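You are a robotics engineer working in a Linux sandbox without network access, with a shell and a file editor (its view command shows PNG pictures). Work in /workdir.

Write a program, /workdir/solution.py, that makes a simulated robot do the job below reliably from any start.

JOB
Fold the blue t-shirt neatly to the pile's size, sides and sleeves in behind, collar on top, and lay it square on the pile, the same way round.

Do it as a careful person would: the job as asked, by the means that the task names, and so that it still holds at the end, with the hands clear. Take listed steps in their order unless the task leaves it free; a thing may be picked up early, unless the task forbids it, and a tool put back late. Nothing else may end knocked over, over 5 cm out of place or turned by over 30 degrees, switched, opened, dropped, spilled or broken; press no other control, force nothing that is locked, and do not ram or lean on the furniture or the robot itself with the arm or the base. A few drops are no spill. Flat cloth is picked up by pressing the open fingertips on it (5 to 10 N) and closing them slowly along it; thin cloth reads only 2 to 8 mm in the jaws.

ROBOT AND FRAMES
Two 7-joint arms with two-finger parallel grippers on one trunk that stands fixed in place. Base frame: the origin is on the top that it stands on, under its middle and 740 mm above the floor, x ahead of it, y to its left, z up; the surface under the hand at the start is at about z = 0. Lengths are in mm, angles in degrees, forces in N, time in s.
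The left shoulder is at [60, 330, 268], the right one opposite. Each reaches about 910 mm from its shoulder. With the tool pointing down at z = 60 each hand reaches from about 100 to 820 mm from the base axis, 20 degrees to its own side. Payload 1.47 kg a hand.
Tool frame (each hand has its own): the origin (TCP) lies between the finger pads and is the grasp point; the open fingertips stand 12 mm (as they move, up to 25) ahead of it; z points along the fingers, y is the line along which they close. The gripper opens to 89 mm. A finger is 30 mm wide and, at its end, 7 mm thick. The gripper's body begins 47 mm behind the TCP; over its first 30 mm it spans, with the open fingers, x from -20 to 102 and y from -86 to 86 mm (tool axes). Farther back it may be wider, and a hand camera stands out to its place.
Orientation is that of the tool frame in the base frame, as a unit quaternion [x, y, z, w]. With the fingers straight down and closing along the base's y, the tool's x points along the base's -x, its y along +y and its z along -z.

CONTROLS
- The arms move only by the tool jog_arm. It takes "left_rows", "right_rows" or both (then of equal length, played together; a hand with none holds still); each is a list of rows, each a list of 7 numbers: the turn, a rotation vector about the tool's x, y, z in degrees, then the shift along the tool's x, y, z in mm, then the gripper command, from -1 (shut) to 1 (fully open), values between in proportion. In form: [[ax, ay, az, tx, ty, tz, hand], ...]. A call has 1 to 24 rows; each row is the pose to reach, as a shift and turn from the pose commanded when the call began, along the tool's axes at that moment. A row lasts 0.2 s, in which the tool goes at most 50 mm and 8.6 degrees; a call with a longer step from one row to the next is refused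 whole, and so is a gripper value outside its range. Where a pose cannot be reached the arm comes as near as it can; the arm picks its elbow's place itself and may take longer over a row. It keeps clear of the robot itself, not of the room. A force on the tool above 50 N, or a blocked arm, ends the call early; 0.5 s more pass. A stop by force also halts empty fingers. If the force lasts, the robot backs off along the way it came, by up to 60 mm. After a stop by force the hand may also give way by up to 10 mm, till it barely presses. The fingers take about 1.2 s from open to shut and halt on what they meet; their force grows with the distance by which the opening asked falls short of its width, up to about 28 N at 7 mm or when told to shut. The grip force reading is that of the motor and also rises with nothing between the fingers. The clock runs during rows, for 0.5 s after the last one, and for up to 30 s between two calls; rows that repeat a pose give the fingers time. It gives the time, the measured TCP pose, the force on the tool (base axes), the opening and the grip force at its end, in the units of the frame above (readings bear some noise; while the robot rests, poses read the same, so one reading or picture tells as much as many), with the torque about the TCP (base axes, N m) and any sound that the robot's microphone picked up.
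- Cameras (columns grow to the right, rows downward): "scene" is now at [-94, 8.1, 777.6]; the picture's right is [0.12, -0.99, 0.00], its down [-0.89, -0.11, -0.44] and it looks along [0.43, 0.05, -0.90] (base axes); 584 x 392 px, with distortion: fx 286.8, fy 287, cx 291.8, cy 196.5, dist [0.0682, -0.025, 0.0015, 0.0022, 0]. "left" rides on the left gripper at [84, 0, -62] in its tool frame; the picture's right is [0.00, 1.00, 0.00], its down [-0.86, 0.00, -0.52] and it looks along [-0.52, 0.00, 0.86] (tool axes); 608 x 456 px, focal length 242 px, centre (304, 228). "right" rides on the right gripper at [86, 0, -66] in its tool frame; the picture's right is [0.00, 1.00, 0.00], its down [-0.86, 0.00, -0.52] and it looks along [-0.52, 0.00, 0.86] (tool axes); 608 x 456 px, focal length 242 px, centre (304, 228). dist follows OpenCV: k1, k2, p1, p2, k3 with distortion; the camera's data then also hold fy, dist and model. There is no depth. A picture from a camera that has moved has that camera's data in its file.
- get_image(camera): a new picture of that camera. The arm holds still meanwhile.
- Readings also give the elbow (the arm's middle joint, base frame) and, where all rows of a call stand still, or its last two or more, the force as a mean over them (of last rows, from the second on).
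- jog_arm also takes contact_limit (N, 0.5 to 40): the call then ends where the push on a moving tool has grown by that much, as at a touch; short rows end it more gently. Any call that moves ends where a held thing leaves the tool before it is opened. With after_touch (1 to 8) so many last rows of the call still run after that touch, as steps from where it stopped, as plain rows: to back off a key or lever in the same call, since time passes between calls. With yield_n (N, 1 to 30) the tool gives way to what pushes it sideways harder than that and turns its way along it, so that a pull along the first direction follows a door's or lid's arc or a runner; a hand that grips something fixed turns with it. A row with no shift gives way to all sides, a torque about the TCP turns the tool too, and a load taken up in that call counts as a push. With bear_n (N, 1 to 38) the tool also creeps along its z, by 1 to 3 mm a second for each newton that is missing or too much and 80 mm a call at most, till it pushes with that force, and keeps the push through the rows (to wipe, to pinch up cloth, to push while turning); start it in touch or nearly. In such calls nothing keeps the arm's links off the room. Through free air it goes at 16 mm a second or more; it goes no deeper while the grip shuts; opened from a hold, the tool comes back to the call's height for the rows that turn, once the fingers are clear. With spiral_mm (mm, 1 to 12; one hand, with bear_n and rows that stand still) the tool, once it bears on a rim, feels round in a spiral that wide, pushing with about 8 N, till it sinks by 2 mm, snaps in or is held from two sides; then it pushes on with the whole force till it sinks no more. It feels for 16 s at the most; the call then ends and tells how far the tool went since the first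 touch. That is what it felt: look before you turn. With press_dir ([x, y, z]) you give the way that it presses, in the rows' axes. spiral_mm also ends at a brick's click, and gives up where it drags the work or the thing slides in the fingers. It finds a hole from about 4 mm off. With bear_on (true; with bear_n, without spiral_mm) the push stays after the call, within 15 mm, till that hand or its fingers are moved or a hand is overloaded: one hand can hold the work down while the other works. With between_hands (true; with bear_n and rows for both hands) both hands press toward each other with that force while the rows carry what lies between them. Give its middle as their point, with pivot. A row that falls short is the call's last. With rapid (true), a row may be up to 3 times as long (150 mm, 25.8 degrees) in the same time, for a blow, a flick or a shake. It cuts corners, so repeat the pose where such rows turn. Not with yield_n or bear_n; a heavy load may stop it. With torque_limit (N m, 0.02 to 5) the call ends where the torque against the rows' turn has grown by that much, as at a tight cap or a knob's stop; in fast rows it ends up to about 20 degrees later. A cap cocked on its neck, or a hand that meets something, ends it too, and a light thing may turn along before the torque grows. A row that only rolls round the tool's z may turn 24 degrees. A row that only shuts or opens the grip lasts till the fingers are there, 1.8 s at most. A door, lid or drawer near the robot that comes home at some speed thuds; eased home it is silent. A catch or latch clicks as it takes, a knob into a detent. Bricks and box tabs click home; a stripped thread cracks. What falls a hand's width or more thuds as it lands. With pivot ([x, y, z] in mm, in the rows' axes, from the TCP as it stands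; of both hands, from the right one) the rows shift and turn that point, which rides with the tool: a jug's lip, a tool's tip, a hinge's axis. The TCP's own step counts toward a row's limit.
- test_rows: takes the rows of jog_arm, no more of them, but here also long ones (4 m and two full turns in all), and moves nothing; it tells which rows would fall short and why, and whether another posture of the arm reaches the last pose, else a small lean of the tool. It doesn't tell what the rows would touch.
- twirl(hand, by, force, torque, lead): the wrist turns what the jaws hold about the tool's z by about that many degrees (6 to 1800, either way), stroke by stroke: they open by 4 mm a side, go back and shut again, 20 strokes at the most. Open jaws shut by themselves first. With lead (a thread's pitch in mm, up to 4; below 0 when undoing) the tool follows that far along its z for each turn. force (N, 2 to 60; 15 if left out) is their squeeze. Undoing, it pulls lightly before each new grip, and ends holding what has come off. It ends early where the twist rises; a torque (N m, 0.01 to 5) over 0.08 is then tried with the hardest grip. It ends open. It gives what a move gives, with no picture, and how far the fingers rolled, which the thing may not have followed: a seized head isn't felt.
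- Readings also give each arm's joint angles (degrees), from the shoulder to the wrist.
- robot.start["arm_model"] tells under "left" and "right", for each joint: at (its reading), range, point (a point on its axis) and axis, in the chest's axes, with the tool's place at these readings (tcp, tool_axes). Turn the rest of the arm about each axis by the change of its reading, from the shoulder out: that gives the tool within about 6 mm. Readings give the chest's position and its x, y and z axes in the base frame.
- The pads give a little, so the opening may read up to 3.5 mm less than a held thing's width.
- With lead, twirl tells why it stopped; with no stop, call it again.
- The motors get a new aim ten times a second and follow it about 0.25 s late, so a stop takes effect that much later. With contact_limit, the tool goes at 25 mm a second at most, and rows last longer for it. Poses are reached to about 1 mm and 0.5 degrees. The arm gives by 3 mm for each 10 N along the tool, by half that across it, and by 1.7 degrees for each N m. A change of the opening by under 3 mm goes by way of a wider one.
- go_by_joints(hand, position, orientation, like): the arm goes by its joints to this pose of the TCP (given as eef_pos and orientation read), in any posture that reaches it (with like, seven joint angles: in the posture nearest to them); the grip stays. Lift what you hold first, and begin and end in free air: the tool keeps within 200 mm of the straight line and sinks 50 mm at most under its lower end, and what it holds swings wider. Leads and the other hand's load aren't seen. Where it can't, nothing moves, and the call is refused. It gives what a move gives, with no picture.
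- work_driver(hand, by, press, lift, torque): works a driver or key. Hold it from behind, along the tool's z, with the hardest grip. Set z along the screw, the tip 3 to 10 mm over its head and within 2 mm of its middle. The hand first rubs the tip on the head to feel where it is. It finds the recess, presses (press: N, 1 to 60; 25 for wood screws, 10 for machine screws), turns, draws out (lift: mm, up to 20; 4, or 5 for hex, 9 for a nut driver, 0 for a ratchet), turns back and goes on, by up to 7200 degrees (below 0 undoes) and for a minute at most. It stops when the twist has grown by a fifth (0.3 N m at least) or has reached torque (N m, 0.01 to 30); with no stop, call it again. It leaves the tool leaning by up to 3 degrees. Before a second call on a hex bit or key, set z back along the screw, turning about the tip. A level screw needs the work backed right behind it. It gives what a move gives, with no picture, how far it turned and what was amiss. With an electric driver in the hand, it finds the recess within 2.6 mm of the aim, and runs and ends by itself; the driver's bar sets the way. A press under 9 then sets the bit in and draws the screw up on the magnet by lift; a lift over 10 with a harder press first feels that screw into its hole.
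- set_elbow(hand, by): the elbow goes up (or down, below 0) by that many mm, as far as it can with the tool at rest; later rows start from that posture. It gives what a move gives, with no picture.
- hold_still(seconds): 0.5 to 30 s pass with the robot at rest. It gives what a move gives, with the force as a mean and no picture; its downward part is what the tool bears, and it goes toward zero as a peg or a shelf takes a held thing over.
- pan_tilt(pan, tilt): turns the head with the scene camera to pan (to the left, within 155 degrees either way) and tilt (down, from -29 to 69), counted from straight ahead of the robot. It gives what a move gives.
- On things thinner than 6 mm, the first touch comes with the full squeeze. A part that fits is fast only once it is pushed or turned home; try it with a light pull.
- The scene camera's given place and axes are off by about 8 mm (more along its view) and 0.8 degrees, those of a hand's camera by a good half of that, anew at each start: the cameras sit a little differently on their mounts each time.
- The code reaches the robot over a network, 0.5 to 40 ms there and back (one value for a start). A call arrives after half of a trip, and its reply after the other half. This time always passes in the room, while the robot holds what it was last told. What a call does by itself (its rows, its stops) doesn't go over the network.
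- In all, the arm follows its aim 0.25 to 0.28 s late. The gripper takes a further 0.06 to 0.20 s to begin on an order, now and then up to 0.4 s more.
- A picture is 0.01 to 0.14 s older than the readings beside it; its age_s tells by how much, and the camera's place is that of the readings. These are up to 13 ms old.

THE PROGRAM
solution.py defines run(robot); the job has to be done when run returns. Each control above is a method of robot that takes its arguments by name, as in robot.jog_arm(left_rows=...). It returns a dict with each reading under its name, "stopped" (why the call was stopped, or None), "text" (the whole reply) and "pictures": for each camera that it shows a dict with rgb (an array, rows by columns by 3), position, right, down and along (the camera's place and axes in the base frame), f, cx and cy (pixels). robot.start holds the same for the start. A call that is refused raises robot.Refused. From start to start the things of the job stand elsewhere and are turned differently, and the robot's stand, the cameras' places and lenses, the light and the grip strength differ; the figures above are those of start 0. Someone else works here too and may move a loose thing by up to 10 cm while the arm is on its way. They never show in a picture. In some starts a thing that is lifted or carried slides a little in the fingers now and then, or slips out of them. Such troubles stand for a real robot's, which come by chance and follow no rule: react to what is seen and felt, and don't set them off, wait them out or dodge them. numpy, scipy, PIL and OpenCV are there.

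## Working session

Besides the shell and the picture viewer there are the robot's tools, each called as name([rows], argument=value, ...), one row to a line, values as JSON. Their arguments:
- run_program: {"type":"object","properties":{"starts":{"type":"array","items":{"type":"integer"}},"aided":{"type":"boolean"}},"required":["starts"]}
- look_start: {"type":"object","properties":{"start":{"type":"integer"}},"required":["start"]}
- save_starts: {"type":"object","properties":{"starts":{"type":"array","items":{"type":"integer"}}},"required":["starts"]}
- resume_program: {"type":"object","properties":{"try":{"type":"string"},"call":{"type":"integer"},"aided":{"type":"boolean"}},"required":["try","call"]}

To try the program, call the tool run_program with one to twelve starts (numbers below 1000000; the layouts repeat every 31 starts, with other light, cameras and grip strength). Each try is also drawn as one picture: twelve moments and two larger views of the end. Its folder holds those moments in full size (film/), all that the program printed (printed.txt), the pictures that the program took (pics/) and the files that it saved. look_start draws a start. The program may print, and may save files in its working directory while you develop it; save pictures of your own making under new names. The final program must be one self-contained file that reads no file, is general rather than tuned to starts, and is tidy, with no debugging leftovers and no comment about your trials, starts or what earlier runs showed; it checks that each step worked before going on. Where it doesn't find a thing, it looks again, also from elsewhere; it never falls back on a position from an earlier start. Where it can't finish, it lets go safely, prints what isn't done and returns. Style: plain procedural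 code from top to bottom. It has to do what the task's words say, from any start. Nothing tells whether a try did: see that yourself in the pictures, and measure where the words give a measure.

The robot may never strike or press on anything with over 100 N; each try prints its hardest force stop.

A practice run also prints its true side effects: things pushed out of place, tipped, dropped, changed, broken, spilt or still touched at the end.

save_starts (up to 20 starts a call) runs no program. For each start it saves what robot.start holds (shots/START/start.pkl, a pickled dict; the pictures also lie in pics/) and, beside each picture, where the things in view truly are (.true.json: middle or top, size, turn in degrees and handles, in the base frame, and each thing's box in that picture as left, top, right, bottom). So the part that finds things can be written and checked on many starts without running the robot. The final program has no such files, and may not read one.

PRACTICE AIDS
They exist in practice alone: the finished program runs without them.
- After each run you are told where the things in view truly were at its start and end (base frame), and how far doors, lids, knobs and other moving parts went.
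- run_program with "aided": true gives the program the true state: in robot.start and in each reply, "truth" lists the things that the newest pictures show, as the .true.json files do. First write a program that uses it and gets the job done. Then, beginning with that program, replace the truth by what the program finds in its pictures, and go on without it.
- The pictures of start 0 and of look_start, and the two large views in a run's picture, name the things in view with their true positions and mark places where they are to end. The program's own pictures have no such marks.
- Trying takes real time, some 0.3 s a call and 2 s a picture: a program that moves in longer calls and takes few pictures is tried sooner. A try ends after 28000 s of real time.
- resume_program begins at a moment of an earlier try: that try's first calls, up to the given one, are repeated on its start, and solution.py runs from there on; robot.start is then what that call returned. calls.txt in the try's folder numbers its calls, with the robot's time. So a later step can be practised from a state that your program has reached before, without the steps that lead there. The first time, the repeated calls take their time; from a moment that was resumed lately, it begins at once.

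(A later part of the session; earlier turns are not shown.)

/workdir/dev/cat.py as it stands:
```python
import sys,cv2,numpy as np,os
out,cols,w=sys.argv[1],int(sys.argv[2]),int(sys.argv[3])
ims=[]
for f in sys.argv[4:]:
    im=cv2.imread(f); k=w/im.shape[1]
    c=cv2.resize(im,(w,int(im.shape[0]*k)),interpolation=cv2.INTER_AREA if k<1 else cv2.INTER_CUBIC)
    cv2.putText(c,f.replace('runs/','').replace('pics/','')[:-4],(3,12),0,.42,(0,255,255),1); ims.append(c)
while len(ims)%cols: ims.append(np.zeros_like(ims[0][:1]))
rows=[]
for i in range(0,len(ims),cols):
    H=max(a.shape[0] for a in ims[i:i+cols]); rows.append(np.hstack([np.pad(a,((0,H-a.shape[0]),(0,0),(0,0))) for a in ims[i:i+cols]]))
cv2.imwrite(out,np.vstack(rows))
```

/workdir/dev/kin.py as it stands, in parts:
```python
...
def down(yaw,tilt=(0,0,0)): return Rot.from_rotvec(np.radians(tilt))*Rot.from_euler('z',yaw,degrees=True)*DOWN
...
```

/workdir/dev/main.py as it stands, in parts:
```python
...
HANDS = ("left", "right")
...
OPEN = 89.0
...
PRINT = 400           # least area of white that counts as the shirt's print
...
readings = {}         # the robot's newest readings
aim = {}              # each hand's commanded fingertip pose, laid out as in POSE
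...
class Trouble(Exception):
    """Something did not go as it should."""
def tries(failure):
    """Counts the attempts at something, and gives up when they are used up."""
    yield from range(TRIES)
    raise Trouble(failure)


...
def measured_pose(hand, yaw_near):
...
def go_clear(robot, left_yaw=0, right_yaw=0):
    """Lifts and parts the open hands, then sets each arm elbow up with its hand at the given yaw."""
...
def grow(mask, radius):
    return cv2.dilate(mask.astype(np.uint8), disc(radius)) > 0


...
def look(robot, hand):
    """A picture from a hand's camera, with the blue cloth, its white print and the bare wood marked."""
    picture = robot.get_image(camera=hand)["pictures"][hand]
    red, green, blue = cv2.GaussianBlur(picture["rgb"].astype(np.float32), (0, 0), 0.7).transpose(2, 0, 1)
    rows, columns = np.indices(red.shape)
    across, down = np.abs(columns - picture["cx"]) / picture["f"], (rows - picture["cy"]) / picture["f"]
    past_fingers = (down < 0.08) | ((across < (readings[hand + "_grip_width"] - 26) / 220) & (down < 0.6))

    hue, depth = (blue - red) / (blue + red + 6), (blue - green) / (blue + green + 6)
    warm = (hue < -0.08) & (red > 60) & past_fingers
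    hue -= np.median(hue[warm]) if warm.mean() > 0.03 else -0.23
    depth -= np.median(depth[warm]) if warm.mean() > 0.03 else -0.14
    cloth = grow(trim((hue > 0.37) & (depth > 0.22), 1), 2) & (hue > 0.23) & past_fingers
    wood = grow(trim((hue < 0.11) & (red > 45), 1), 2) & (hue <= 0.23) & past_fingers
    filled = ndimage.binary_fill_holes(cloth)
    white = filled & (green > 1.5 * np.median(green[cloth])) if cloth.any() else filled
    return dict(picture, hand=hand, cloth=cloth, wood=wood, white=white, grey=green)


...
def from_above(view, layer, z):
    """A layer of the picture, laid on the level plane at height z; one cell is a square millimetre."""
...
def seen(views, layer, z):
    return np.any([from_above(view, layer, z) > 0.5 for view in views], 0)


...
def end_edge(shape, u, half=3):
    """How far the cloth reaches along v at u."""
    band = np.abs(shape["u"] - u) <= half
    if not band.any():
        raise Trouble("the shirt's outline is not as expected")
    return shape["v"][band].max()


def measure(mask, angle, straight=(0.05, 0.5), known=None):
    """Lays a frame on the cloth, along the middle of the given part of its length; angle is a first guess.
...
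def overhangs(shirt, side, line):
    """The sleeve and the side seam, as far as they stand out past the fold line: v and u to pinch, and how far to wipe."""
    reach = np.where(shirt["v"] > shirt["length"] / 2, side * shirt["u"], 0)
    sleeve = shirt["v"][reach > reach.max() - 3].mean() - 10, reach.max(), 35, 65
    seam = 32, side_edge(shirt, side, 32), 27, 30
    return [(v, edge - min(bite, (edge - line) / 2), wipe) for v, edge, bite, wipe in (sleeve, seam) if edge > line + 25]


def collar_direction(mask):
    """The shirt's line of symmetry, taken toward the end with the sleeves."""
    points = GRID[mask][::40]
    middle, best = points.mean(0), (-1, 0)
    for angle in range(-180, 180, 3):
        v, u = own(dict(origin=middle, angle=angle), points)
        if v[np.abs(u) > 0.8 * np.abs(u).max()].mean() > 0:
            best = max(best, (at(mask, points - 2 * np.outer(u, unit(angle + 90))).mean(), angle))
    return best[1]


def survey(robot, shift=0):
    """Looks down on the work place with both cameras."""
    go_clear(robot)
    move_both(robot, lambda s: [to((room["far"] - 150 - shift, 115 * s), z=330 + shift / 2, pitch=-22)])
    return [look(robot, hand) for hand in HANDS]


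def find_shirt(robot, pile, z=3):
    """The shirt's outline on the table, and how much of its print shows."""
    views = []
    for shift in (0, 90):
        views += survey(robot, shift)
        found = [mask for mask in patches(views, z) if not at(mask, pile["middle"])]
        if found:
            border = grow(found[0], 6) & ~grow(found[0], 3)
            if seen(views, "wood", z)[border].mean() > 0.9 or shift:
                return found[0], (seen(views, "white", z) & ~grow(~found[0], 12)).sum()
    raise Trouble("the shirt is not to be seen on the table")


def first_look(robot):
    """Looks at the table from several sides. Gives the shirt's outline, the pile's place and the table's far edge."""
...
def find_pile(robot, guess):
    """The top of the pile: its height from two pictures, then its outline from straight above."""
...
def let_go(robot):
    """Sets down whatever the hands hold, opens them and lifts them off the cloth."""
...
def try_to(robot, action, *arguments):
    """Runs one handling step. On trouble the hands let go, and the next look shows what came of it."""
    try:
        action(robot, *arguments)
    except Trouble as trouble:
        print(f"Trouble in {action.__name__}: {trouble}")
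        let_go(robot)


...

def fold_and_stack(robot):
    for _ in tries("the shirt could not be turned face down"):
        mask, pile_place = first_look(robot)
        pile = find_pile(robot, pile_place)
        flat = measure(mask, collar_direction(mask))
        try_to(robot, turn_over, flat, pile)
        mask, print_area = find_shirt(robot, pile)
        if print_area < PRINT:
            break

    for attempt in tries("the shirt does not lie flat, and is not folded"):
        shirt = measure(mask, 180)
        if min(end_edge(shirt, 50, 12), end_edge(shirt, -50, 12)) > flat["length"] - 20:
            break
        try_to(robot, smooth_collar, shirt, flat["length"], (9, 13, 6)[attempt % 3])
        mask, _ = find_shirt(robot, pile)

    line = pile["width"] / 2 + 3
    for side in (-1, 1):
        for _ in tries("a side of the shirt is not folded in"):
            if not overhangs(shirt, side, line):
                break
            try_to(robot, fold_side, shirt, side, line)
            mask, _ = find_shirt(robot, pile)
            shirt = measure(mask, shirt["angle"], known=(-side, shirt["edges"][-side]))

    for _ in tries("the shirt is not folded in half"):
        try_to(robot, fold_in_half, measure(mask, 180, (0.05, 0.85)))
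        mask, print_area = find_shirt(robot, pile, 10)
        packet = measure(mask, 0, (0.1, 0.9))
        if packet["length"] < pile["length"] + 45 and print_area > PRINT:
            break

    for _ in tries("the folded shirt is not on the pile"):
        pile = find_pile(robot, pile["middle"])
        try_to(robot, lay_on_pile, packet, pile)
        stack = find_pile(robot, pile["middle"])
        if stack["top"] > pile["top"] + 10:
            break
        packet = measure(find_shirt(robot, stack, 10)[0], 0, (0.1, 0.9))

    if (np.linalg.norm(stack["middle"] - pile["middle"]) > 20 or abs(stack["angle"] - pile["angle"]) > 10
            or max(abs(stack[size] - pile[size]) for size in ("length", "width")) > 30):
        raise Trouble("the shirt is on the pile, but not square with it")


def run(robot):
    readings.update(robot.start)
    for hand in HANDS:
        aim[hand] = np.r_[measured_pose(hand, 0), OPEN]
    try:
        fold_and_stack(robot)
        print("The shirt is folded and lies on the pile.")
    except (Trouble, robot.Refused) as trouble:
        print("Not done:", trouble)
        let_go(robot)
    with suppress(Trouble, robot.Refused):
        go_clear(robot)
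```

run_program(starts=[32,33,34,35,37,40,43,46,49,51], aided=true)

```text
start 32: the program ran to its end; ended at 277 s after 147 calls; force stops 0; side effects: none; picture: runs/033_start32/film.png
truly, at the start (base frame, mm): blue t-shirt middle [316.0, -35.0, 2.0], its own corners (two of the hem, then the upper outer ends) [[94.0, 89.0, 2.0], [131.0, -210.0, 3.0], [444.0, -251.0, 3.0], [387.0, 205.0, 3.0]], the middle of its top edge [495.0, -13.0, 2.0], 100% lying open; folded blue t-shirt middle [287.0, 383.0, 51.0], turned -90.0 degrees; folded blue t-shirt middle [282.0, 384.0, 30.0], turned -89.0 degrees; folded blue t-shirt middle [288.0, 378.0, 10.0], turned -91.0 degrees
truly, at the end (base frame, mm): blue t-shirt middle [275.0, 383.0, 76.0], its own corners (two of the hem, then the upper outer ends) [[346.0, 414.0, 70.0], [348.0, 332.0, 70.0], [282.0, 408.0, 69.0], [291.0, 349.0, 77.0]], the middle of its top edge [362.0, 381.0, 63.0], 27% lying open; folded blue t-shirt middle [287.0, 383.0, 51.0], turned -90.0 degrees; folded blue t-shirt middle [282.0, 384.0, 30.0], turned -89.0 degrees; folded blue t-shirt middle [288.0, 378.0, 10.0], turned -91.0 degrees
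The shirt is folded and lies on the pile.

start 33: the program ran to its end; ended at 230 s after 104 calls; force stops 0; side effects: none; picture: runs/033_start33/film.png
truly, at the start (base frame, mm): blue t-shirt middle [260.0, -2.0, 2.0], its own corners (two of the hem, then the upper outer ends) [[52.0, 145.0, 2.0], [58.0, -156.0, 2.0], [365.0, -230.0, 3.0], [357.0, 230.0, 3.0]], the middle of its top edge [440.0, 1.0, 2.0], 100% lying open; folded blue t-shirt middle [287.0, 383.0, 51.0], turned -90.0 degrees; folded blue t-shirt middle [282.0, 384.0, 30.0], turned -89.0 degrees; folded blue t-shirt middle [288.0, 378.0, 10.0], turned -91.0 degrees
truly, at the end (base frame, mm): blue t-shirt middle [351.0, 0.0, 3.0], its own corners (two of the hem, then the upper outer ends) [[552.0, 150.0, 2.0], [552.0, -145.0, 8.0], [252.0, -220.0, 11.0], [249.0, 220.0, 11.0]], the middle of its top edge [187.0, -8.0, 2.0], 98% lying open; folded blue t-shirt middle [287.0, 383.0, 51.0], turned -90.0 degrees; folded blue t-shirt middle [282.0, 384.0, 30.0], turned -89.0 degrees; folded blue t-shirt middle [288.0, 378.0, 10.0], turned -91.0 degrees
Not done: the shirt does not lie flat, and is not folded

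start 34: the program ran to its end; ended at 241 s after 133 calls; force stops 0; side effects: none; picture: runs/033_start34/film.png
truly, at the start (base frame, mm): blue t-shirt middle [328.0, -22.0, 2.0], its own corners (two of the hem, then the upper outer ends) [[153.0, 163.0, 2.0], [99.0, -133.0, 2.0], [385.0, -266.0, 3.0], [469.0, 186.0, 3.0]], the middle of its top edge [505.0, -54.0, 2.0], 100% lying open; folded blue t-shirt middle [287.0, 383.0, 51.0], turned -90.0 degrees; folded blue t-shirt middle [282.0, 384.0, 30.0], turned -89.0 degrees; folded blue t-shirt middle [288.0, 378.0, 10.0], turned -91.0 degrees
truly, at the end (base frame, mm): blue t-shirt middle [274.0, 384.0, 74.0], its own corners (two of the hem, then the upper outer ends) [[351.0, 419.0, 71.0], [346.0, 334.0, 69.0], [280.0, 417.0, 70.0], [286.0, 347.0, 71.0]], the middle of its top edge [367.0, 388.0, 63.0], 27% lying open; folded blue t-shirt middle [287.0, 383.0, 51.0], turned -90.0 degrees; folded blue t-shirt middle [282.0, 384.0, 30.0], turned -89.0 degrees; folded blue t-shirt middle [288.0, 378.0, 10.0], turned -91.0 degrees
The shirt is folded and lies on the pile.

start 35: the program ran to its end; ended at 284 s after 148 calls; force stops 0; side effects: none; picture: runs/033_start35/film.png
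truly, at the start (base frame, mm): blue t-shirt middle [254.0, -27.0, 2.0], its own corners (two of the hem, then the upper outer ends) [[35.0, 103.0, 2.0], [65.0, -196.0, 2.0], [377.0, -246.0, 3.0], [332.0, 212.0, 3.0]], the middle of its top edge [433.0, -9.0, 2.0], 100% lying open; folded blue t-shirt middle [287.0, 383.0, 51.0], turned -90.0 degrees; folded blue t-shirt middle [282.0, 384.0, 30.0], turned -89.0 degrees; folded blue t-shirt middle [288.0, 378.0, 10.0], turned -91.0 degrees
truly, at the end (base frame, mm): blue t-shirt middle [278.0, 387.0, 75.0], its own corners (two of the hem, then the upper outer ends) [[356.0, 425.0, 71.0], [350.0, 357.0, 71.0], [291.0, 413.0, 66.0], [300.0, 345.0, 74.0]], the middle of its top edge [372.0, 392.0, 63.0], 26% lying open; folded blue t-shirt middle [287.0, 383.0, 51.0], turned -90.0 degrees; folded blue t-shirt middle [282.0, 384.0, 30.0], turned -89.0 degrees; folded blue t-shirt middle [288.0, 378.0, 10.0], turned -91.0 degrees
The shirt is folded and lies on the pile.

start 37: the program ran to its end; ended at 248 s after 134 calls; force stops 0; side effects: none; picture: runs/033_start37/film.png
truly, at the start (base frame, mm): blue t-shirt middle [302.0, -44.0, 2.0], its own corners (two of the hem, then the upper outer ends) [[55.0, 13.0, 2.0], [174.0, -264.0, 2.0], [486.0, -215.0, 3.0], [304.0, 207.0, 3.0]], the middle of its top edge [468.0, 27.0, 2.0], 100% lying open; folded blue t-shirt middle [287.0, 383.0, 51.0], turned -90.0 degrees; folded blue t-shirt middle [282.0, 384.0, 30.0], turned -89.0 degrees; folded blue t-shirt middle [288.0, 378.0, 10.0], turned -91.0 degrees
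truly, at the end (base frame, mm): blue t-shirt middle [277.0, 381.0, 75.0], its own corners (two of the hem, then the upper outer ends) [[355.0, 417.0, 71.0], [339.0, 345.0, 70.0], [289.0, 413.0, 70.0], [298.0, 346.0, 72.0]], the middle of its top edge [377.0, 383.0, 63.0], 27% lying open; folded blue t-shirt middle [287.0, 383.0, 51.0], turned -90.0 degrees; folded blue t-shirt middle [282.0, 384.0, 30.0], turned -89.0 degrees; folded blue t-shirt middle [288.0, 378.0, 10.0], turned -91.0 degrees
The shirt is folded and lies on the pile.

start 40: the program ran to its end; ended at 285 s after 148 calls; force stops 0; side effects: none; picture: runs/033_start40/film.png
truly, at the start (base frame, mm): blue t-shirt middle [334.0, -50.0, 2.0], its own corners (two of the hem, then the upper outer ends) [[123.0, 93.0, 2.0], [135.0, -208.0, 2.0], [443.0, -276.0, 3.0], [426.0, 184.0, 3.0]], the middle of its top edge [514.0, -43.0, 2.0], 100% lying open; folded blue t-shirt middle [287.0, 383.0, 51.0], turned -90.0 degrees; folded blue t-shirt middle [282.0, 384.0, 30.0], turned -89.0 degrees; folded blue t-shirt middle [288.0, 378.0, 10.0], turned -91.0 degrees
truly, at the end (base frame, mm): blue t-shirt middle [275.0, 385.0, 75.0], its own corners (two of the hem, then the upper outer ends) [[343.0, 437.0, 69.0], [340.0, 331.0, 71.0], [290.0, 418.0, 66.0], [289.0, 348.0, 77.0]], the middle of its top edge [372.0, 382.0, 63.0], 28% lying open; folded blue t-shirt middle [287.0, 383.0, 51.0], turned -90.0 degrees; folded blue t-shirt middle [282.0, 384.0, 30.0], turned -89.0 degrees; folded blue t-shirt middle [288.0, 378.0, 10.0], turned -91.0 degrees
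The shirt is folded and lies on the pile.

start 43: the program ran to its end; ended at 283 s after 148 calls; force stops 0; side effects: none; picture: runs/033_start43/film.png
truly, at the start (base frame, mm): blue t-shirt middle [296.0, -57.0, 2.0], its own corners (two of the hem, then the upper outer ends) [[84.0, 84.0, 2.0], [98.0, -217.0, 3.0], [407.0, -282.0, 3.0], [386.0, 178.0, 3.0]], the middle of its top edge [476.0, -48.0, 2.0], 100% lying open; folded blue t-shirt middle [287.0, 383.0, 51.0], turned -90.0 degrees; folded blue t-shirt middle [282.0, 384.0, 30.0], turned -89.0 degrees; folded blue t-shirt middle [288.0, 378.0, 10.0], turned -91.0 degrees
truly, at the end (base frame, mm): blue t-shirt middle [276.0, 383.0, 74.0], its own corners (two of the hem, then the upper outer ends) [[345.0, 425.0, 70.0], [345.0, 337.0, 71.0], [286.0, 410.0, 72.0], [289.0, 349.0, 75.0]], the middle of its top edge [371.0, 382.0, 63.0], 29% lying open; folded blue t-shirt middle [287.0, 383.0, 51.0], turned -90.0 degrees; folded blue t-shirt middle [282.0, 384.0, 30.0], turned -89.0 degrees; folded blue t-shirt middle [288.0, 378.0, 10.0], turned -91.0 degrees
The shirt is folded and lies on the pile.

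start 46: the program ran to its end; ended at 287 s after 146 calls; force stops 0; side effects: none; picture: runs/033_start46/film.png
truly, at the start (base frame, mm): blue t-shirt middle [293.0, -29.0, 2.0], its own corners (two of the hem, then the upper outer ends) [[114.0, 152.0, 2.0], [67.0, -145.0, 2.0], [356.0, -272.0, 3.0], [428.0, 183.0, 3.0]], the middle of its top edge [471.0, -57.0, 2.0], 100% lying open; folded blue t-shirt middle [287.0, 383.0, 51.0], turned -90.0 degrees; folded blue t-shirt middle [282.0, 384.0, 30.0], turned -89.0 degrees; folded blue t-shirt middle [288.0, 378.0, 10.0], turned -91.0 degrees
truly, at the end (base frame, mm): blue t-shirt middle [273.0, 387.0, 75.0], its own corners (two of the hem, then the upper outer ends) [[346.0, 419.0, 71.0], [337.0, 361.0, 70.0], [280.0, 424.0, 70.0], [283.0, 355.0, 74.0]], the middle of its top edge [368.0, 384.0, 62.0], 26% lying open; folded blue t-shirt middle [287.0, 383.0, 51.0], turned -90.0 degrees; folded blue t-shirt middle [282.0, 383.0, 30.0], turned -89.0 degrees; folded blue t-shirt middle [288.0, 377.0, 10.0], turned -92.0 degrees
The shirt is folded and lies on the pile.

start 49: the program ran to its end; ended at 232 s after 104 calls; force stops 0; side effects: none; picture: runs/033_start49/film.png
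truly, at the start (base frame, mm): blue t-shirt middle [269.0, -26.0, 2.0], its own corners (two of the hem, then the upper outer ends) [[113.0, 174.0, 2.0], [31.0, -115.0, 2.0], [304.0, -275.0, 3.0], [429.0, 168.0, 3.0]], the middle of its top edge [443.0, -75.0, 2.0], 100% lying open; folded blue t-shirt middle [287.0, 383.0, 51.0], turned -90.0 degrees; folded blue t-shirt middle [282.0, 384.0, 30.0], turned -89.0 degrees; folded blue t-shirt middle [288.0, 378.0, 10.0], turned -91.0 degrees
truly, at the end (base frame, mm): blue t-shirt middle [351.0, -2.0, 3.0], its own corners (two of the hem, then the upper outer ends) [[553.0, 145.0, 2.0], [550.0, -151.0, 9.0], [251.0, -221.0, 12.0], [253.0, 219.0, 12.0]], the middle of its top edge [184.0, -6.0, 2.0], 100% lying open; folded blue t-shirt middle [287.0, 383.0, 51.0], turned -90.0 degrees; folded blue t-shirt middle [282.0, 384.0, 30.0], turned -89.0 degrees; folded blue t-shirt middle [288.0, 378.0, 10.0], turned -91.0 degrees
Not done: the shirt does not lie flat, and is not folded

start 51: the program ran to its end; ended at 228 s after 104 calls; force stops 0; side effects: none; picture: runs/033_start51/film.png
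truly, at the start (base frame, mm): blue t-shirt middle [275.0, -44.0, 2.0], its own corners (two of the hem, then the upper outer ends) [[34.0, 36.0, 2.0], [128.0, -250.0, 2.0], [443.0, -231.0, 3.0], [300.0, 207.0, 3.0]], the middle of its top edge [447.0, 12.0, 2.0], 100% lying open; folded blue t-shirt middle [287.0, 383.0, 51.0], turned -90.0 degrees; folded blue t-shirt middle [282.0, 384.0, 30.0], turned -89.0 degrees; folded blue t-shirt middle [288.0, 378.0, 10.0], turned -91.0 degrees
truly, at the end (base frame, mm): blue t-shirt middle [356.0, 2.0, 3.0], its own corners (two of the hem, then the upper outer ends) [[554.0, 152.0, 2.0], [558.0, -142.0, 8.0], [264.0, -219.0, 8.0], [253.0, 219.0, 11.0]], the middle of its top edge [192.0, -8.0, 2.0], 98% lying open; folded blue t-shirt middle [287.0, 383.0, 51.0], turned -90.0 degrees; folded blue t-shirt middle [282.0, 384.0, 30.0], turned -89.0 degrees; folded blue t-shirt middle [288.0, 378.0, 10.0], turned -91.0 degrees
Not done: the shirt does not lie flat, and is not folded
```

```bash
cd /workdir; python dev/cat.py m1.png 4 320 runs/033_start33/top_[1235]s.png runs/033_start49/top_[1235]s.png runs/033_start51/top_[1235]s.png; for s in 33 49 51; do grep -a "^first\|^shirt\|STOP" runs/033_start$s/log.txt | cut -c1-60; done; grep -a -h "^first" runs/033*/log.txt | cut -c1-50
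```

```text
first [53,-5] 0.9 [397,297,126626] far 597.0 [ 0.1  1.8 -2.1
shirt 1 [388,0] [453,333] 90.0 area 107271 white 0 T own[[55
shirt 2 [364,3] [380,454] 1.0 area 118067 white 0 T own[[551
shirt 3 [364,1] [381,454] 0.5 area 118165 white 0 T own[[551
shirt 4 [360,1] [454,387] 90.0 area 118598 white 0 T own[[55
shirt 5 [360,1] [454,385] 90.0 area 118838 white 0 T own[[55
first [74,32] -16.2 [395,296,125662] far 598.0 [-0.5 -0.8 -4
shirt 1 [389,1] [331,452] 0.2 area 106147 white 0 T own[[553
shirt 2 [366,0] [452,376] 90.0 area 117292 white 0 T own[[55
shirt 3 [368,1] [377,451] 0.5 area 117521 white 0 T own[[552
shirt 4 [364,1] [377,452] 0.4 area 117003 white 0 T own[[553
shirt 5 [364,1] [383,452] 0.4 area 118104 white 0 T own[[553
first [79,-109] 18.2 [398,298,127428] far 600 [-0.9  0.2  1.
shirt 1 [393,2] [335,451] 0.6 area 108984 white 0 T own[[555
shirt 2 [369,4] [385,451] 2.0 area 120012 white 0 T own[[555
shirt 3 [367,2] [387,452] 1.2 area 119877 white 0 T own[[555
shirt 4 [366,1] [389,450] 0.5 area 119897 white 0 T own[[554
shirt 5 [367,3] [387,451] 1.5 area 119958 white 0 T own[[554
first [110,-61] 6.9 [397,297,127028] far 598.0 [-1
first [53,-5] 0.9 [397,297,126626] far 597.0 [ 0.1
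first [125,14] -10.5 [397,297,127642] far 600 [-2.
first [50,-46] 5.7 [396,298,126626] far 599.0 [ 1.
first [115,-125] 23.6 [396,297,127065] far 600 [ 2
first [129,-56] 2.1 [395,296,126369] far 600 [-1.1
first [88,-65] 2.3 [397,297,127407] far 598.0 [  3
first [90,4] -9.1 [396,297,127111] far 600 [ 2.6  
first [74,32] -16.2 [395,296,125662] far 598.0 [-0
first [79,-109] 18.2 [398,298,127428] far 600 [-0.
```

View /workdir/m1.png

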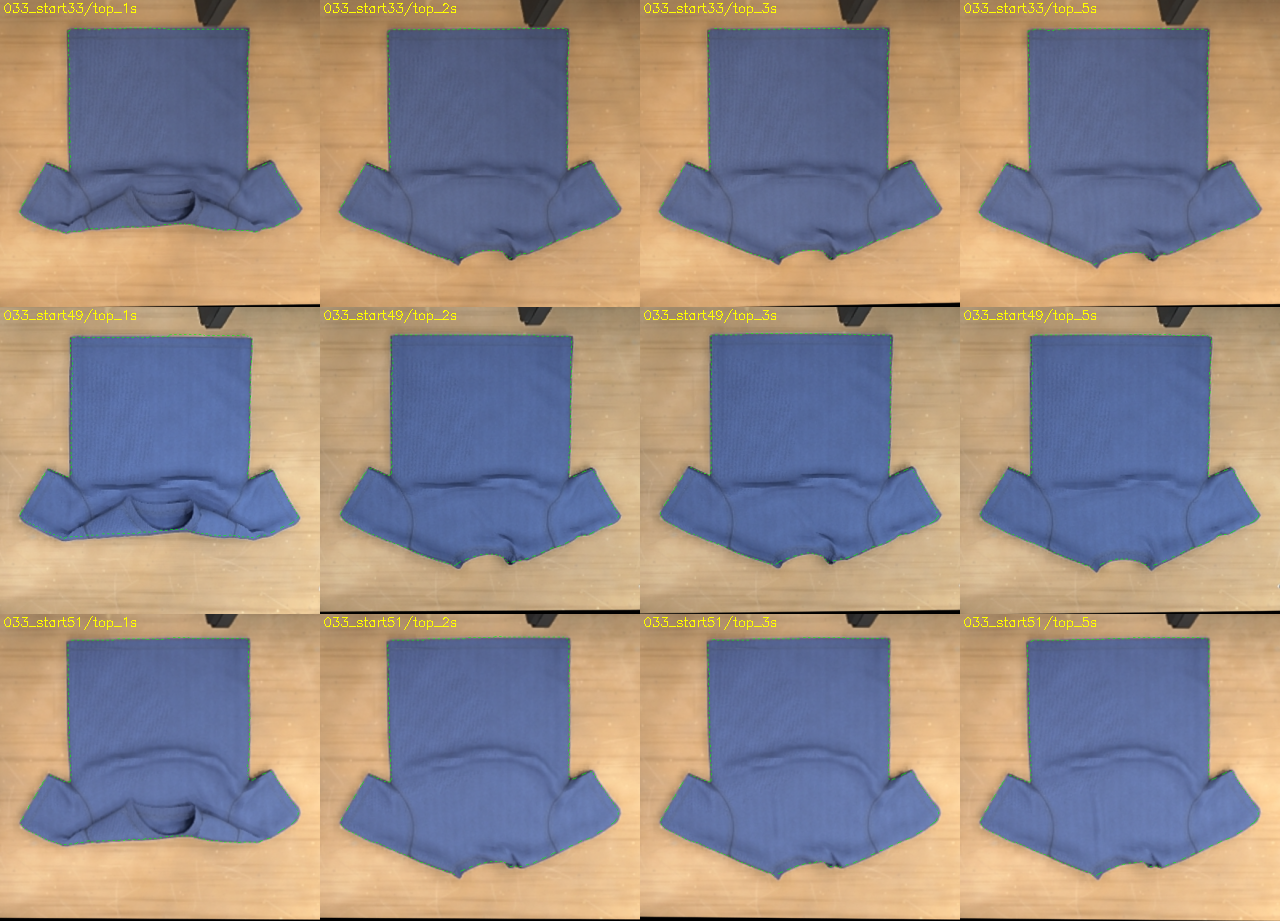

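```bash
cd /workdir && cat > dev/fin.py <<'E'
import sys,glob,re,subprocess
run=sys.argv[1]; files=[]
for d in sorted(glob.glob(f'runs/{run}_start*'),key=lambda d:int(d.split('start')[1])):
    L=open(d+'/log.txt').read().split('\n'); P=[l for l in L if l.startswith('pile')]; S=[l for l in L if l.startswith('shirt')]
    if len(P)<3: continue
    files.append(f"{d}/top_{P[-1].split()[1]}p.png")
    g=lambda l:' '.join(l.split(' T ')[0].split()[2:])
    print(d[5:],'| strip',' '.join(S[-2].split()[3:4]),'| packet',g(S[-1]),'| pile',g(P[-2]),'| end',g(P[-1]),'|',*re.findall(r'top[\d.]+',P[-1]))
subprocess.run(['python','dev/cat.py','m1.png','4','300']+files)
E
python dev/fin.py 033
```

```text
033_start32 | strip [180,388] | packet [484,-6] [190,191] 88.8 area 33053 white 21204 | pile [285,382] 0.0 [190,173,56] | end [286,384] 0.0 [185,192,86] | top103.0
033_start34 | strip [390,185] | packet [490,-10] [194,194] 88.8 area 33573 white 3523 | pile [286,382] 0.7 [190,174,56] | end [286,383] -1.2 [189,181,86] | top97.0
033_start35 | strip [385,178] | packet [480,0] [189,186] 2.6 area 32353 white 3551 | pile [286,386] 0.0 [193,175,52] | end [284,386] 0.7 [184,178,88] | top99.0
033_start37 | strip [174,391] | packet [490,-2] [193,181] 3.1 area 32081 white 3560 | pile [285,384] 0.0 [190,173,56] | end [288,381] 0.0 [189,178,88] | top102.0
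033_start40 | strip [185,383] | packet [498,-2] [197,195] 90.0 area 34855 white 21863 | pile [285,384] 0.0 [190,173,56] | end [285,387] -0.8 [189,188,86] | top99.0
033_start43 | strip [185,384] | packet [476,1] [192,198] 88.0 area 34636 white 3605 | pile [285,383] 0.0 [190,174,56] | end [286,384] -1.1 [190,191,90] | top98.0
033_start46 | strip [387,175] | packet [515,-1] [195,184] 8.4 area 31892 white 3034 | pile [285,384] 0.7 [192,174,54] | end [284,386] 0.0 [186,173,90] | top98.0
```

View /workdir/m1.png

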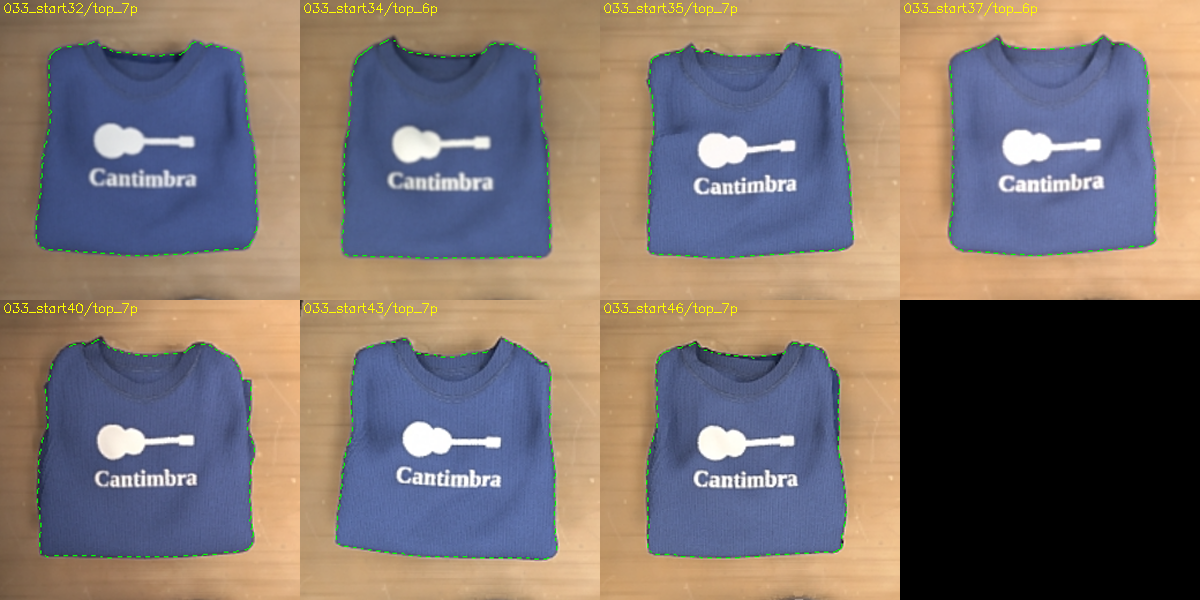

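```bash
cd /workdir && python - <<'E'
s=open('dev/main.py').read()
def rep(a,b):
    global s
    assert s.count(a)==1,(s.count(a),a)
    s=s.replace(a,b)
rep('''    filled = ndimage.binary_fill_holes(cloth)
    white = filled & (green > 1.5 * np.median(green[cloth])) if cloth.any() else filled
    return dict(picture, hand=hand, cloth=cloth, wood=wood, white=white, grey=green)
''','''    return dict(picture, hand=hand, cloth=cloth, wood=wood, grey=green)
''')
rep("with the blue cloth, its white print and the bare wood marked","with the blue cloth and the bare wood marked")
rep('''def survey(robot''','''def print_area(view, mask, z):
    """How much of that piece of cloth is far lighter than the rest."""
    inner, grey = ~grow(~mask, 12), from_above(view, "grey", z)
    plain = grey[inner & seen([view], "cloth", z)]
    return (grey[inner] > 1.5 * np.median(plain)).sum() if len(plain) else 0


def survey(robot''')
rep('''"""The shirt's outline on the table, and how much of its print shows."""''','''"""The shirt's outline on the table, and whether its print is on top."""''')
rep('(seen(views, "white", z) & ~grow(~found[0], 12)).sum()','max(print_area(view, found[0], z) for view in views) > PRINT')
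rep('''    except Trouble as trouble:
        print(f"Trouble in''','''    except (Trouble, robot.Refused) as trouble:
        print(f"Trouble in''')
a=s.index('def fold_and_stack')
s=s[:a]+'''def fold_and_stack(robot):
    # Turn the shirt face down.
    for _ in tries("the shirt could not be turned face down, and is not folded"):
        mask, pile_place = first_look(robot)
        pile = find_pile(robot, pile_place)
        flat = measure(mask, collar_direction(mask))
        try_to(robot, turn_over, flat, pile)
        mask, face_up = find_shirt(robot, pile)
        if not face_up:
            break

    # Make it lie at its full length.
    shirt, allowed = measure(mask, 180), 22
    attempts = tries("the shirt does not lie flat, and is not folded")
    while min(end_edge(shirt, 50, 12), end_edge(shirt, -50, 12)) < flat["length"] - allowed:
        try_to(robot, smooth_collar, shirt, flat["length"], (9, 6, 13, 8)[next(attempts)])
        shirt = measure(find_shirt(robot, pile)[0], 180)
        allowed += 5

    # Fold the sides and sleeves in, to the pile's width.
    line = pile["width"] / 2 + 2
    for side in (-1, 1):
        attempts = tries("a side of the shirt is not folded in")
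        while overhangs(shirt, side, line):
            next(attempts)
            try_to(robot, fold_side, shirt, side, line)
            shirt = measure(find_shirt(robot, pile)[0], shirt["angle"], known=(-side, shirt["edges"][-side]))

    # Fold it in half, collar on top.
    mask = shirt["mask"]
    for _ in tries("the shirt is not folded in half"):
        try_to(robot, fold_in_half, measure(mask, 180, (0.05, 0.85)))
        mask, face_up = find_shirt(robot, pile, 10)
        packet = measure(mask, 0, (0.1, 0.9))
        if packet["length"] < 0.8 * flat["length"]:
            break
    if not face_up or size_error(packet, pile) > 45:
        raise Trouble("the shirt is not folded to the pile's size with its front up, and is left beside the pile")

    # Lay it on the pile.
    for _ in tries("the folded shirt is not on the pile"):
        pile = find_pile(robot, pile["middle"])
        try_to(robot, lay_on_pile, packet, pile)
        stack = find_pile(robot, pile["middle"])
        if stack["top"] > pile["top"] + 10:
            break
        packet = measure(find_shirt(robot, stack, 10)[0], 0, (0.1, 0.9))
    if np.linalg.norm(stack["middle"] - pile["middle"]) > 20 or abs(stack["angle"] - pile["angle"]) > 10 or size_error(stack, pile) > 35:
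        raise Trouble("the shirt is on the pile, but not square with it")


def run(robot):
    readings.update(robot.start)
    for hand in HANDS:
        aim[hand] = np.r_[measured_pose(hand, 0), OPEN]
    try:
        fold_and_stack(robot)
        print("The shirt is folded and lies on the pile.")
    except (Trouble, robot.Refused, ValueError) as trouble:
        print("Not done:", trouble)
        let_go(robot)
    with suppress(Trouble, robot.Refused):
        go_clear(robot)
'''
rep('''def collar_direction''','''def size_error(shape, other):
    return max(abs(shape[size] - other[size]) for size in ("length", "width"))


def collar_direction''')
open('dev/main.py','w').write(s)
E
cat dev/main.py dev/wrap.py > solution.py; python -c "import ast;ast.parse(open('solution.py').read())"
```

```text
(no output)
```

run_program(starts=[52,54,55,57,58,59,60,61,38,41,48,50], aided=true)

```text
start 52: the program ran to its end; ended at 252 s after 133 calls; force stops 0; side effects: none; picture: runs/034_start52/film.png
truly, at the start (base frame, mm): blue t-shirt middle [278.0, -74.0, 2.0], its own corners (two of the hem, then the upper outer ends) [[137.0, 138.0, 2.0], [35.0, -145.0, 2.0], [295.0, -324.0, 3.0], [452.0, 108.0, 3.0]], the middle of its top edge [448.0, -135.0, 2.0], 100% lying open; folded blue t-shirt middle [287.0, 383.0, 51.0], turned -90.0 degrees; folded blue t-shirt middle [282.0, 384.0, 30.0], turned -89.0 degrees; folded blue t-shirt middle [288.0, 378.0, 10.0], turned -91.0 degrees
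truly, at the end (base frame, mm): blue t-shirt middle [279.0, 383.0, 75.0], its own corners (two of the hem, then the upper outer ends) [[352.0, 425.0, 70.0], [353.0, 332.0, 73.0], [299.0, 415.0, 66.0], [293.0, 355.0, 71.0]], the middle of its top edge [370.0, 385.0, 66.0], 28% lying open; folded blue t-shirt middle [287.0, 383.0, 51.0], turned -90.0 degrees; folded blue t-shirt middle [282.0, 384.0, 30.0], turned -89.0 degrees; folded blue t-shirt middle [288.0, 378.0, 10.0], turned -91.0 degrees
The shirt is folded and lies on the pile.

start 54: the program ran to its end; ended at 284 s after 148 calls; force stops 0; side effects: none; picture: runs/034_start54/film.png
truly, at the start (base frame, mm): blue t-shirt middle [285.0, -28.0, 2.0], its own corners (two of the hem, then the upper outer ends) [[48.0, 63.0, 2.0], [128.0, -227.0, 2.0], [444.0, -223.0, 3.0], [322.0, 221.0, 3.0]], the middle of its top edge [459.0, 20.0, 2.0], 100% lying open; folded blue t-shirt middle [287.0, 383.0, 51.0], turned -90.0 degrees; folded blue t-shirt middle [282.0, 384.0, 30.0], turned -89.0 degrees; folded blue t-shirt middle [288.0, 378.0, 10.0], turned -91.0 degrees
truly, at the end (base frame, mm): blue t-shirt middle [277.0, 386.0, 77.0], its own corners (two of the hem, then the upper outer ends) [[336.0, 414.0, 71.0], [338.0, 354.0, 70.0], [282.0, 412.0, 74.0], [292.0, 353.0, 78.0]], the middle of its top edge [366.0, 377.0, 65.0], 26% lying open; folded blue t-shirt middle [287.0, 383.0, 51.0], turned -90.0 degrees; folded blue t-shirt middle [282.0, 384.0, 30.0], turned -89.0 degrees; folded blue t-shirt middle [288.0, 378.0, 10.0], turned -91.0 degrees
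The shirt is folded and lies on the pile.

start 55: the program ran to its end; ended at 295 s after 148 calls; force stops 0; side effects: none; picture: runs/034_start55/film.png
truly, at the start (base frame, mm): blue t-shirt middle [291.0, -56.0, 2.0], its own corners (two of the hem, then the upper outer ends) [[156.0, 160.0, 2.0], [46.0, -120.0, 3.0], [301.0, -307.0, 3.0], [470.0, 121.0, 3.0]], the middle of its top edge [459.0, -122.0, 2.0], 100% lying open; folded blue t-shirt middle [287.0, 383.0, 51.0], turned -90.0 degrees; folded blue t-shirt middle [282.0, 384.0, 30.0], turned -89.0 degrees; folded blue t-shirt middle [288.0, 378.0, 10.0], turned -91.0 degrees
truly, at the end (base frame, mm): blue t-shirt middle [276.0, 385.0, 76.0], its own corners (two of the hem, then the upper outer ends) [[341.0, 417.0, 70.0], [332.0, 349.0, 70.0], [296.0, 419.0, 70.0], [291.0, 343.0, 78.0]], the middle of its top edge [373.0, 392.0, 66.0], 27% lying open; folded blue t-shirt middle [287.0, 383.0, 51.0], turned -90.0 degrees; folded blue t-shirt middle [282.0, 384.0, 30.0], turned -89.0 degrees; folded blue t-shirt middle [288.0, 378.0, 10.0], turned -91.0 degrees
The shirt is folded and lies on the pile.

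start 57: the program ran to its end; ended at 281 s after 148 calls; force stops 0; side effects: none; picture: runs/034_start57/film.png
truly, at the start (base frame, mm): blue t-shirt middle [292.0, -28.0, 2.0], its own corners (two of the hem, then the upper outer ends) [[125.0, 164.0, 2.0], [59.0, -130.0, 3.0], [340.0, -275.0, 3.0], [441.0, 174.0, 3.0]], the middle of its top edge [467.0, -68.0, 2.0], 100% lying open; folded blue t-shirt middle [287.0, 383.0, 51.0], turned -90.0 degrees; folded blue t-shirt middle [282.0, 384.0, 30.0], turned -89.0 degrees; folded blue t-shirt middle [288.0, 378.0, 10.0], turned -91.0 degrees
truly, at the end (base frame, mm): blue t-shirt middle [280.0, 383.0, 75.0], its own corners (two of the hem, then the upper outer ends) [[348.0, 416.0, 70.0], [339.0, 348.0, 69.0], [296.0, 411.0, 70.0], [305.0, 338.0, 77.0]], the middle of its top edge [378.0, 381.0, 63.0], 27% lying open; folded blue t-shirt middle [287.0, 383.0, 51.0], turned -90.0 degrees; folded blue t-shirt middle [282.0, 383.0, 30.0], turned -89.0 degrees; folded blue t-shirt middle [288.0, 377.0, 10.0], turned -91.0 degrees
The shirt is folded and lies on the pile.

start 58: the program ran to its end; ended at 280 s after 148 calls; force stops 0; side effects: none; picture: runs/034_start58/film.png
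truly, at the start (base frame, mm): blue t-shirt middle [257.0, -5.0, 2.0], its own corners (two of the hem, then the upper outer ends) [[32.0, 114.0, 2.0], [76.0, -184.0, 3.0], [390.0, -218.0, 3.0], [323.0, 237.0, 3.0]], the middle of its top edge [435.0, 21.0, 2.0], 100% lying open; folded blue t-shirt middle [287.0, 383.0, 51.0], turned -90.0 degrees; folded blue t-shirt middle [282.0, 384.0, 30.0], turned -89.0 degrees; folded blue t-shirt middle [288.0, 378.0, 10.0], turned -91.0 degrees
truly, at the end (base frame, mm): blue t-shirt middle [275.0, 386.0, 75.0], its own corners (two of the hem, then the upper outer ends) [[349.0, 418.0, 72.0], [342.0, 350.0, 70.0], [287.0, 410.0, 68.0], [298.0, 344.0, 74.0]], the middle of its top edge [369.0, 387.0, 63.0], 27% lying open; folded blue t-shirt middle [287.0, 383.0, 51.0], turned -90.0 degrees; folded blue t-shirt middle [282.0, 383.0, 30.0], turned -89.0 degrees; folded blue t-shirt middle [288.0, 378.0, 10.0], turned -91.0 degrees
The shirt is folded and lies on the pile.

start 59: the program ran to its end; ended at 245 s after 134 calls; force stops 0; side effects: none; picture: runs/034_start59/film.png
truly, at the start (base frame, mm): blue t-shirt middle [252.0, -63.0, 2.0], its own corners (two of the hem, then the upper outer ends) [[69.0, 115.0, 2.0], [28.0, -184.0, 3.0], [320.0, -305.0, 3.0], [383.0, 151.0, 3.0]], the middle of its top edge [430.0, -87.0, 2.0], 100% lying open; folded blue t-shirt middle [287.0, 383.0, 51.0], turned -90.0 degrees; folded blue t-shirt middle [282.0, 384.0, 30.0], turned -89.0 degrees; folded blue t-shirt middle [288.0, 378.0, 10.0], turned -91.0 degrees
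truly, at the end (base frame, mm): blue t-shirt middle [274.0, 382.0, 75.0], its own corners (two of the hem, then the upper outer ends) [[354.0, 416.0, 71.0], [353.0, 353.0, 71.0], [264.0, 403.0, 67.0], [296.0, 338.0, 80.0]], the middle of its top edge [366.0, 382.0, 68.0], 26% lying open; folded blue t-shirt middle [287.0, 383.0, 51.0], turned -90.0 degrees; folded blue t-shirt middle [282.0, 384.0, 30.0], turned -89.0 degrees; folded blue t-shirt middle [288.0, 378.0, 10.0], turned -91.0 degrees
The shirt is folded and lies on the pile.

start 60: the program ran to its end; ended at 283 s after 147 calls; force stops 0; side effects: none; picture: runs/034_start60/film.png
truly, at the start (base frame, mm): blue t-shirt middle [312.0, -59.0, 2.0], its own corners (two of the hem, then the upper outer ends) [[68.0, 10.0, 2.0], [173.0, -272.0, 3.0], [487.0, -240.0, 3.0], [327.0, 192.0, 3.0]], the middle of its top edge [481.0, 3.0, 2.0], 100% lying open; folded blue t-shirt middle [287.0, 383.0, 51.0], turned -90.0 degrees; folded blue t-shirt middle [282.0, 384.0, 30.0], turned -89.0 degrees; folded blue t-shirt middle [288.0, 378.0, 10.0], turned -91.0 degrees
truly, at the end (base frame, mm): blue t-shirt middle [276.0, 389.0, 77.0], its own corners (two of the hem, then the upper outer ends) [[327.0, 428.0, 71.0], [341.0, 340.0, 70.0], [283.0, 417.0, 71.0], [290.0, 352.0, 86.0]], the middle of its top edge [363.0, 386.0, 63.0], 26% lying open; folded blue t-shirt middle [287.0, 383.0, 51.0], turned -90.0 degrees; folded blue t-shirt middle [282.0, 384.0, 30.0], turned -89.0 degrees; folded blue t-shirt middle [288.0, 378.0, 10.0], turned -91.0 degrees
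The shirt is folded and lies on the pile.

start 61: the program ran to its end; ended at 314 s after 163 calls; force stops 0; side effects: none; picture: runs/034_start61/film.png
truly, at the start (base frame, mm): blue t-shirt middle [289.0, -40.0, 2.0], its own corners (two of the hem, then the upper outer ends) [[152.0, 174.0, 2.0], [44.0, -107.0, 2.0], [302.0, -291.0, 3.0], [466.0, 139.0, 3.0]], the middle of its top edge [458.0, -104.0, 2.0], 100% lying open; folded blue t-shirt middle [287.0, 383.0, 51.0], turned -90.0 degrees; folded blue t-shirt middle [282.0, 384.0, 30.0], turned -89.0 degrees; folded blue t-shirt middle [288.0, 378.0, 10.0], turned -91.0 degrees
truly, at the end (base frame, mm): blue t-shirt middle [276.0, 384.0, 75.0], its own corners (two of the hem, then the upper outer ends) [[342.0, 424.0, 67.0], [335.0, 329.0, 70.0], [275.0, 403.0, 66.0], [304.0, 361.0, 75.0]], the middle of its top edge [366.0, 375.0, 64.0], 28% lying open; folded blue t-shirt middle [287.0, 383.0, 51.0], turned -90.0 degrees; folded blue t-shirt middle [282.0, 384.0, 30.0], turned -89.0 degrees; folded blue t-shirt middle [288.0, 378.0, 10.0], turned -91.0 degrees
Trouble in smooth_collar: the right hand fell short of its aim
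The shirt is folded and lies on the pile.

start 38: the program ran to its end; ended at 287 s after 149 calls; force stops 0; side effects: none; picture: runs/034_start38/film.png
truly, at the start (base frame, mm): blue t-shirt middle [315.0, 63.0, 2.0], its own corners (two of the hem, then the upper outer ends) [[83.0, 169.0, 2.0], [145.0, -126.0, 2.0], [460.0, -142.0, 3.0], [367.0, 309.0, 3.0]], the middle of its top edge [491.0, 99.0, 2.0], 100% lying open; folded blue t-shirt middle [287.0, 483.0, 51.0], turned -90.0 degrees; folded blue t-shirt middle [282.0, 484.0, 30.0], turned -89.0 degrees; folded blue t-shirt middle [288.0, 478.0, 10.0], turned -91.0 degrees
truly, at the end (base frame, mm): blue t-shirt middle [277.0, 484.0, 75.0], its own corners (two of the hem, then the upper outer ends) [[352.0, 513.0, 69.0], [343.0, 449.0, 70.0], [278.0, 497.0, 67.0], [292.0, 444.0, 74.0]], the middle of its top edge [371.0, 480.0, 63.0], 27% lying open; folded blue t-shirt middle [287.0, 483.0, 51.0], turned -90.0 degrees; folded blue t-shirt middle [282.0, 484.0, 30.0], turned -89.0 degrees; folded blue t-shirt middle [288.0, 478.0, 10.0], turned -91.0 degrees
The shirt is folded and lies on the pile.

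start 41: the program ran to its end; ended at 420 s after 224 calls; force stops 4, the hardest at 50 N; side effects: none; picture: runs/034_start41/film.png
truly, at the start (base frame, mm): blue t-shirt middle [260.0, 80.0, 2.0], its own corners (two of the hem, then the upper outer ends) [[60.0, 237.0, 2.0], [50.0, -63.0, 3.0], [353.0, -154.0, 3.0], [369.0, 306.0, 3.0]], the middle of its top edge [440.0, 74.0, 2.0], 100% lying open; folded blue t-shirt middle [287.0, 483.0, 51.0], turned -90.0 degrees; folded blue t-shirt middle [282.0, 484.0, 30.0], turned -89.0 degrees; folded blue t-shirt middle [288.0, 478.0, 10.0], turned -91.0 degrees
truly, at the end (base frame, mm): blue t-shirt middle [509.0, -2.0, 13.0], its own corners (two of the hem, then the upper outer ends) [[578.0, 50.0, 10.0], [586.0, -25.0, 11.0], [521.0, 44.0, 9.0], [539.0, -28.0, 10.0]], the middle of its top edge [600.0, 26.0, 2.0], 28% lying open; folded blue t-shirt middle [287.0, 483.0, 51.0], turned -90.0 degrees; folded blue t-shirt middle [282.0, 484.0, 30.0], turned -89.0 degrees; folded blue t-shirt middle [288.0, 478.0, 10.0], turned -91.0 degrees
Trouble in lay_on_pile: stopped in row 9 (right hand): the force on the tool passed its limit at 50 N (the readings are from after the stop); the commanded pose is now the measured one
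Trouble in lay_on_pile: stopped in row 9 (right hand): the force on the tool passed its limit at 50 N (the readings are from after the stop); the commanded pose is now the measured one
Trouble in lay_on_pile: stopped in row 9 (right hand): the force on the tool passed its limit at 50 N (the readings are from after the stop); the commanded pose is now the measured one
Trouble in lay_on_pile: stopped in row 9 (right hand): the force on the tool passed its limit at 50 N (the readings are from after the stop); the commanded pose is now the measured one
Not done: the folded shirt is not on the pile

start 48: the program ran to its end; ended at 298 s after 148 calls; force stops 0; side effects: none; picture: runs/034_start48/film.png
truly, at the start (base frame, mm): blue t-shirt middle [306.0, 59.0, 2.0], its own corners (two of the hem, then the upper outer ends) [[68.0, 147.0, 2.0], [151.0, -142.0, 2.0], [467.0, -134.0, 3.0], [340.0, 308.0, 3.0]], the middle of its top edge [480.0, 109.0, 2.0], 100% lying open; folded blue t-shirt middle [287.0, 483.0, 51.0], turned -90.0 degrees; folded blue t-shirt middle [282.0, 484.0, 30.0], turned -89.0 degrees; folded blue t-shirt middle [288.0, 478.0, 10.0], turned -91.0 degrees
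truly, at the end (base frame, mm): blue t-shirt middle [278.0, 480.0, 76.0], its own corners (two of the hem, then the upper outer ends) [[356.0, 506.0, 69.0], [335.0, 443.0, 71.0], [297.0, 506.0, 72.0], [298.0, 445.0, 82.0]], the middle of its top edge [373.0, 489.0, 63.0], 27% lying open; folded blue t-shirt middle [287.0, 483.0, 51.0], turned -90.0 degrees; folded blue t-shirt middle [282.0, 484.0, 30.0], turned -89.0 degrees; folded blue t-shirt middle [288.0, 478.0, 10.0], turned -91.0 degrees
The shirt is folded and lies on the pile.

start 50: the program ran to its end; ended at 261 s after 135 calls; force stops 0; side effects: none; picture: runs/034_start50/film.png
truly, at the start (base frame, mm): blue t-shirt middle [276.0, 41.0, 2.0], its own corners (two of the hem, then the upper outer ends) [[29.0, 99.0, 2.0], [147.0, -178.0, 2.0], [460.0, -131.0, 3.0], [278.0, 292.0, 3.0]], the middle of its top edge [442.0, 112.0, 2.0], 100% lying open; folded blue t-shirt middle [237.0, 483.0, 51.0], turned -90.0 degrees; folded blue t-shirt middle [232.0, 484.0, 30.0], turned -89.0 degrees; folded blue t-shirt middle [238.0, 478.0, 10.0], turned -91.0 degrees
truly, at the end (base frame, mm): blue t-shirt middle [227.0, 484.0, 76.0], its own corners (two of the hem, then the upper outer ends) [[294.0, 519.0, 70.0], [286.0, 452.0, 69.0], [232.0, 522.0, 79.0], [236.0, 440.0, 81.0]], the middle of its top edge [322.0, 490.0, 63.0], 27% lying open; folded blue t-shirt middle [237.0, 483.0, 51.0], turned -90.0 degrees; folded blue t-shirt middle [232.0, 484.0, 30.0], turned -89.0 degrees; folded blue t-shirt middle [238.0, 478.0, 10.0], turned -91.0 degrees
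The shirt is folded and lies on the pile.
```

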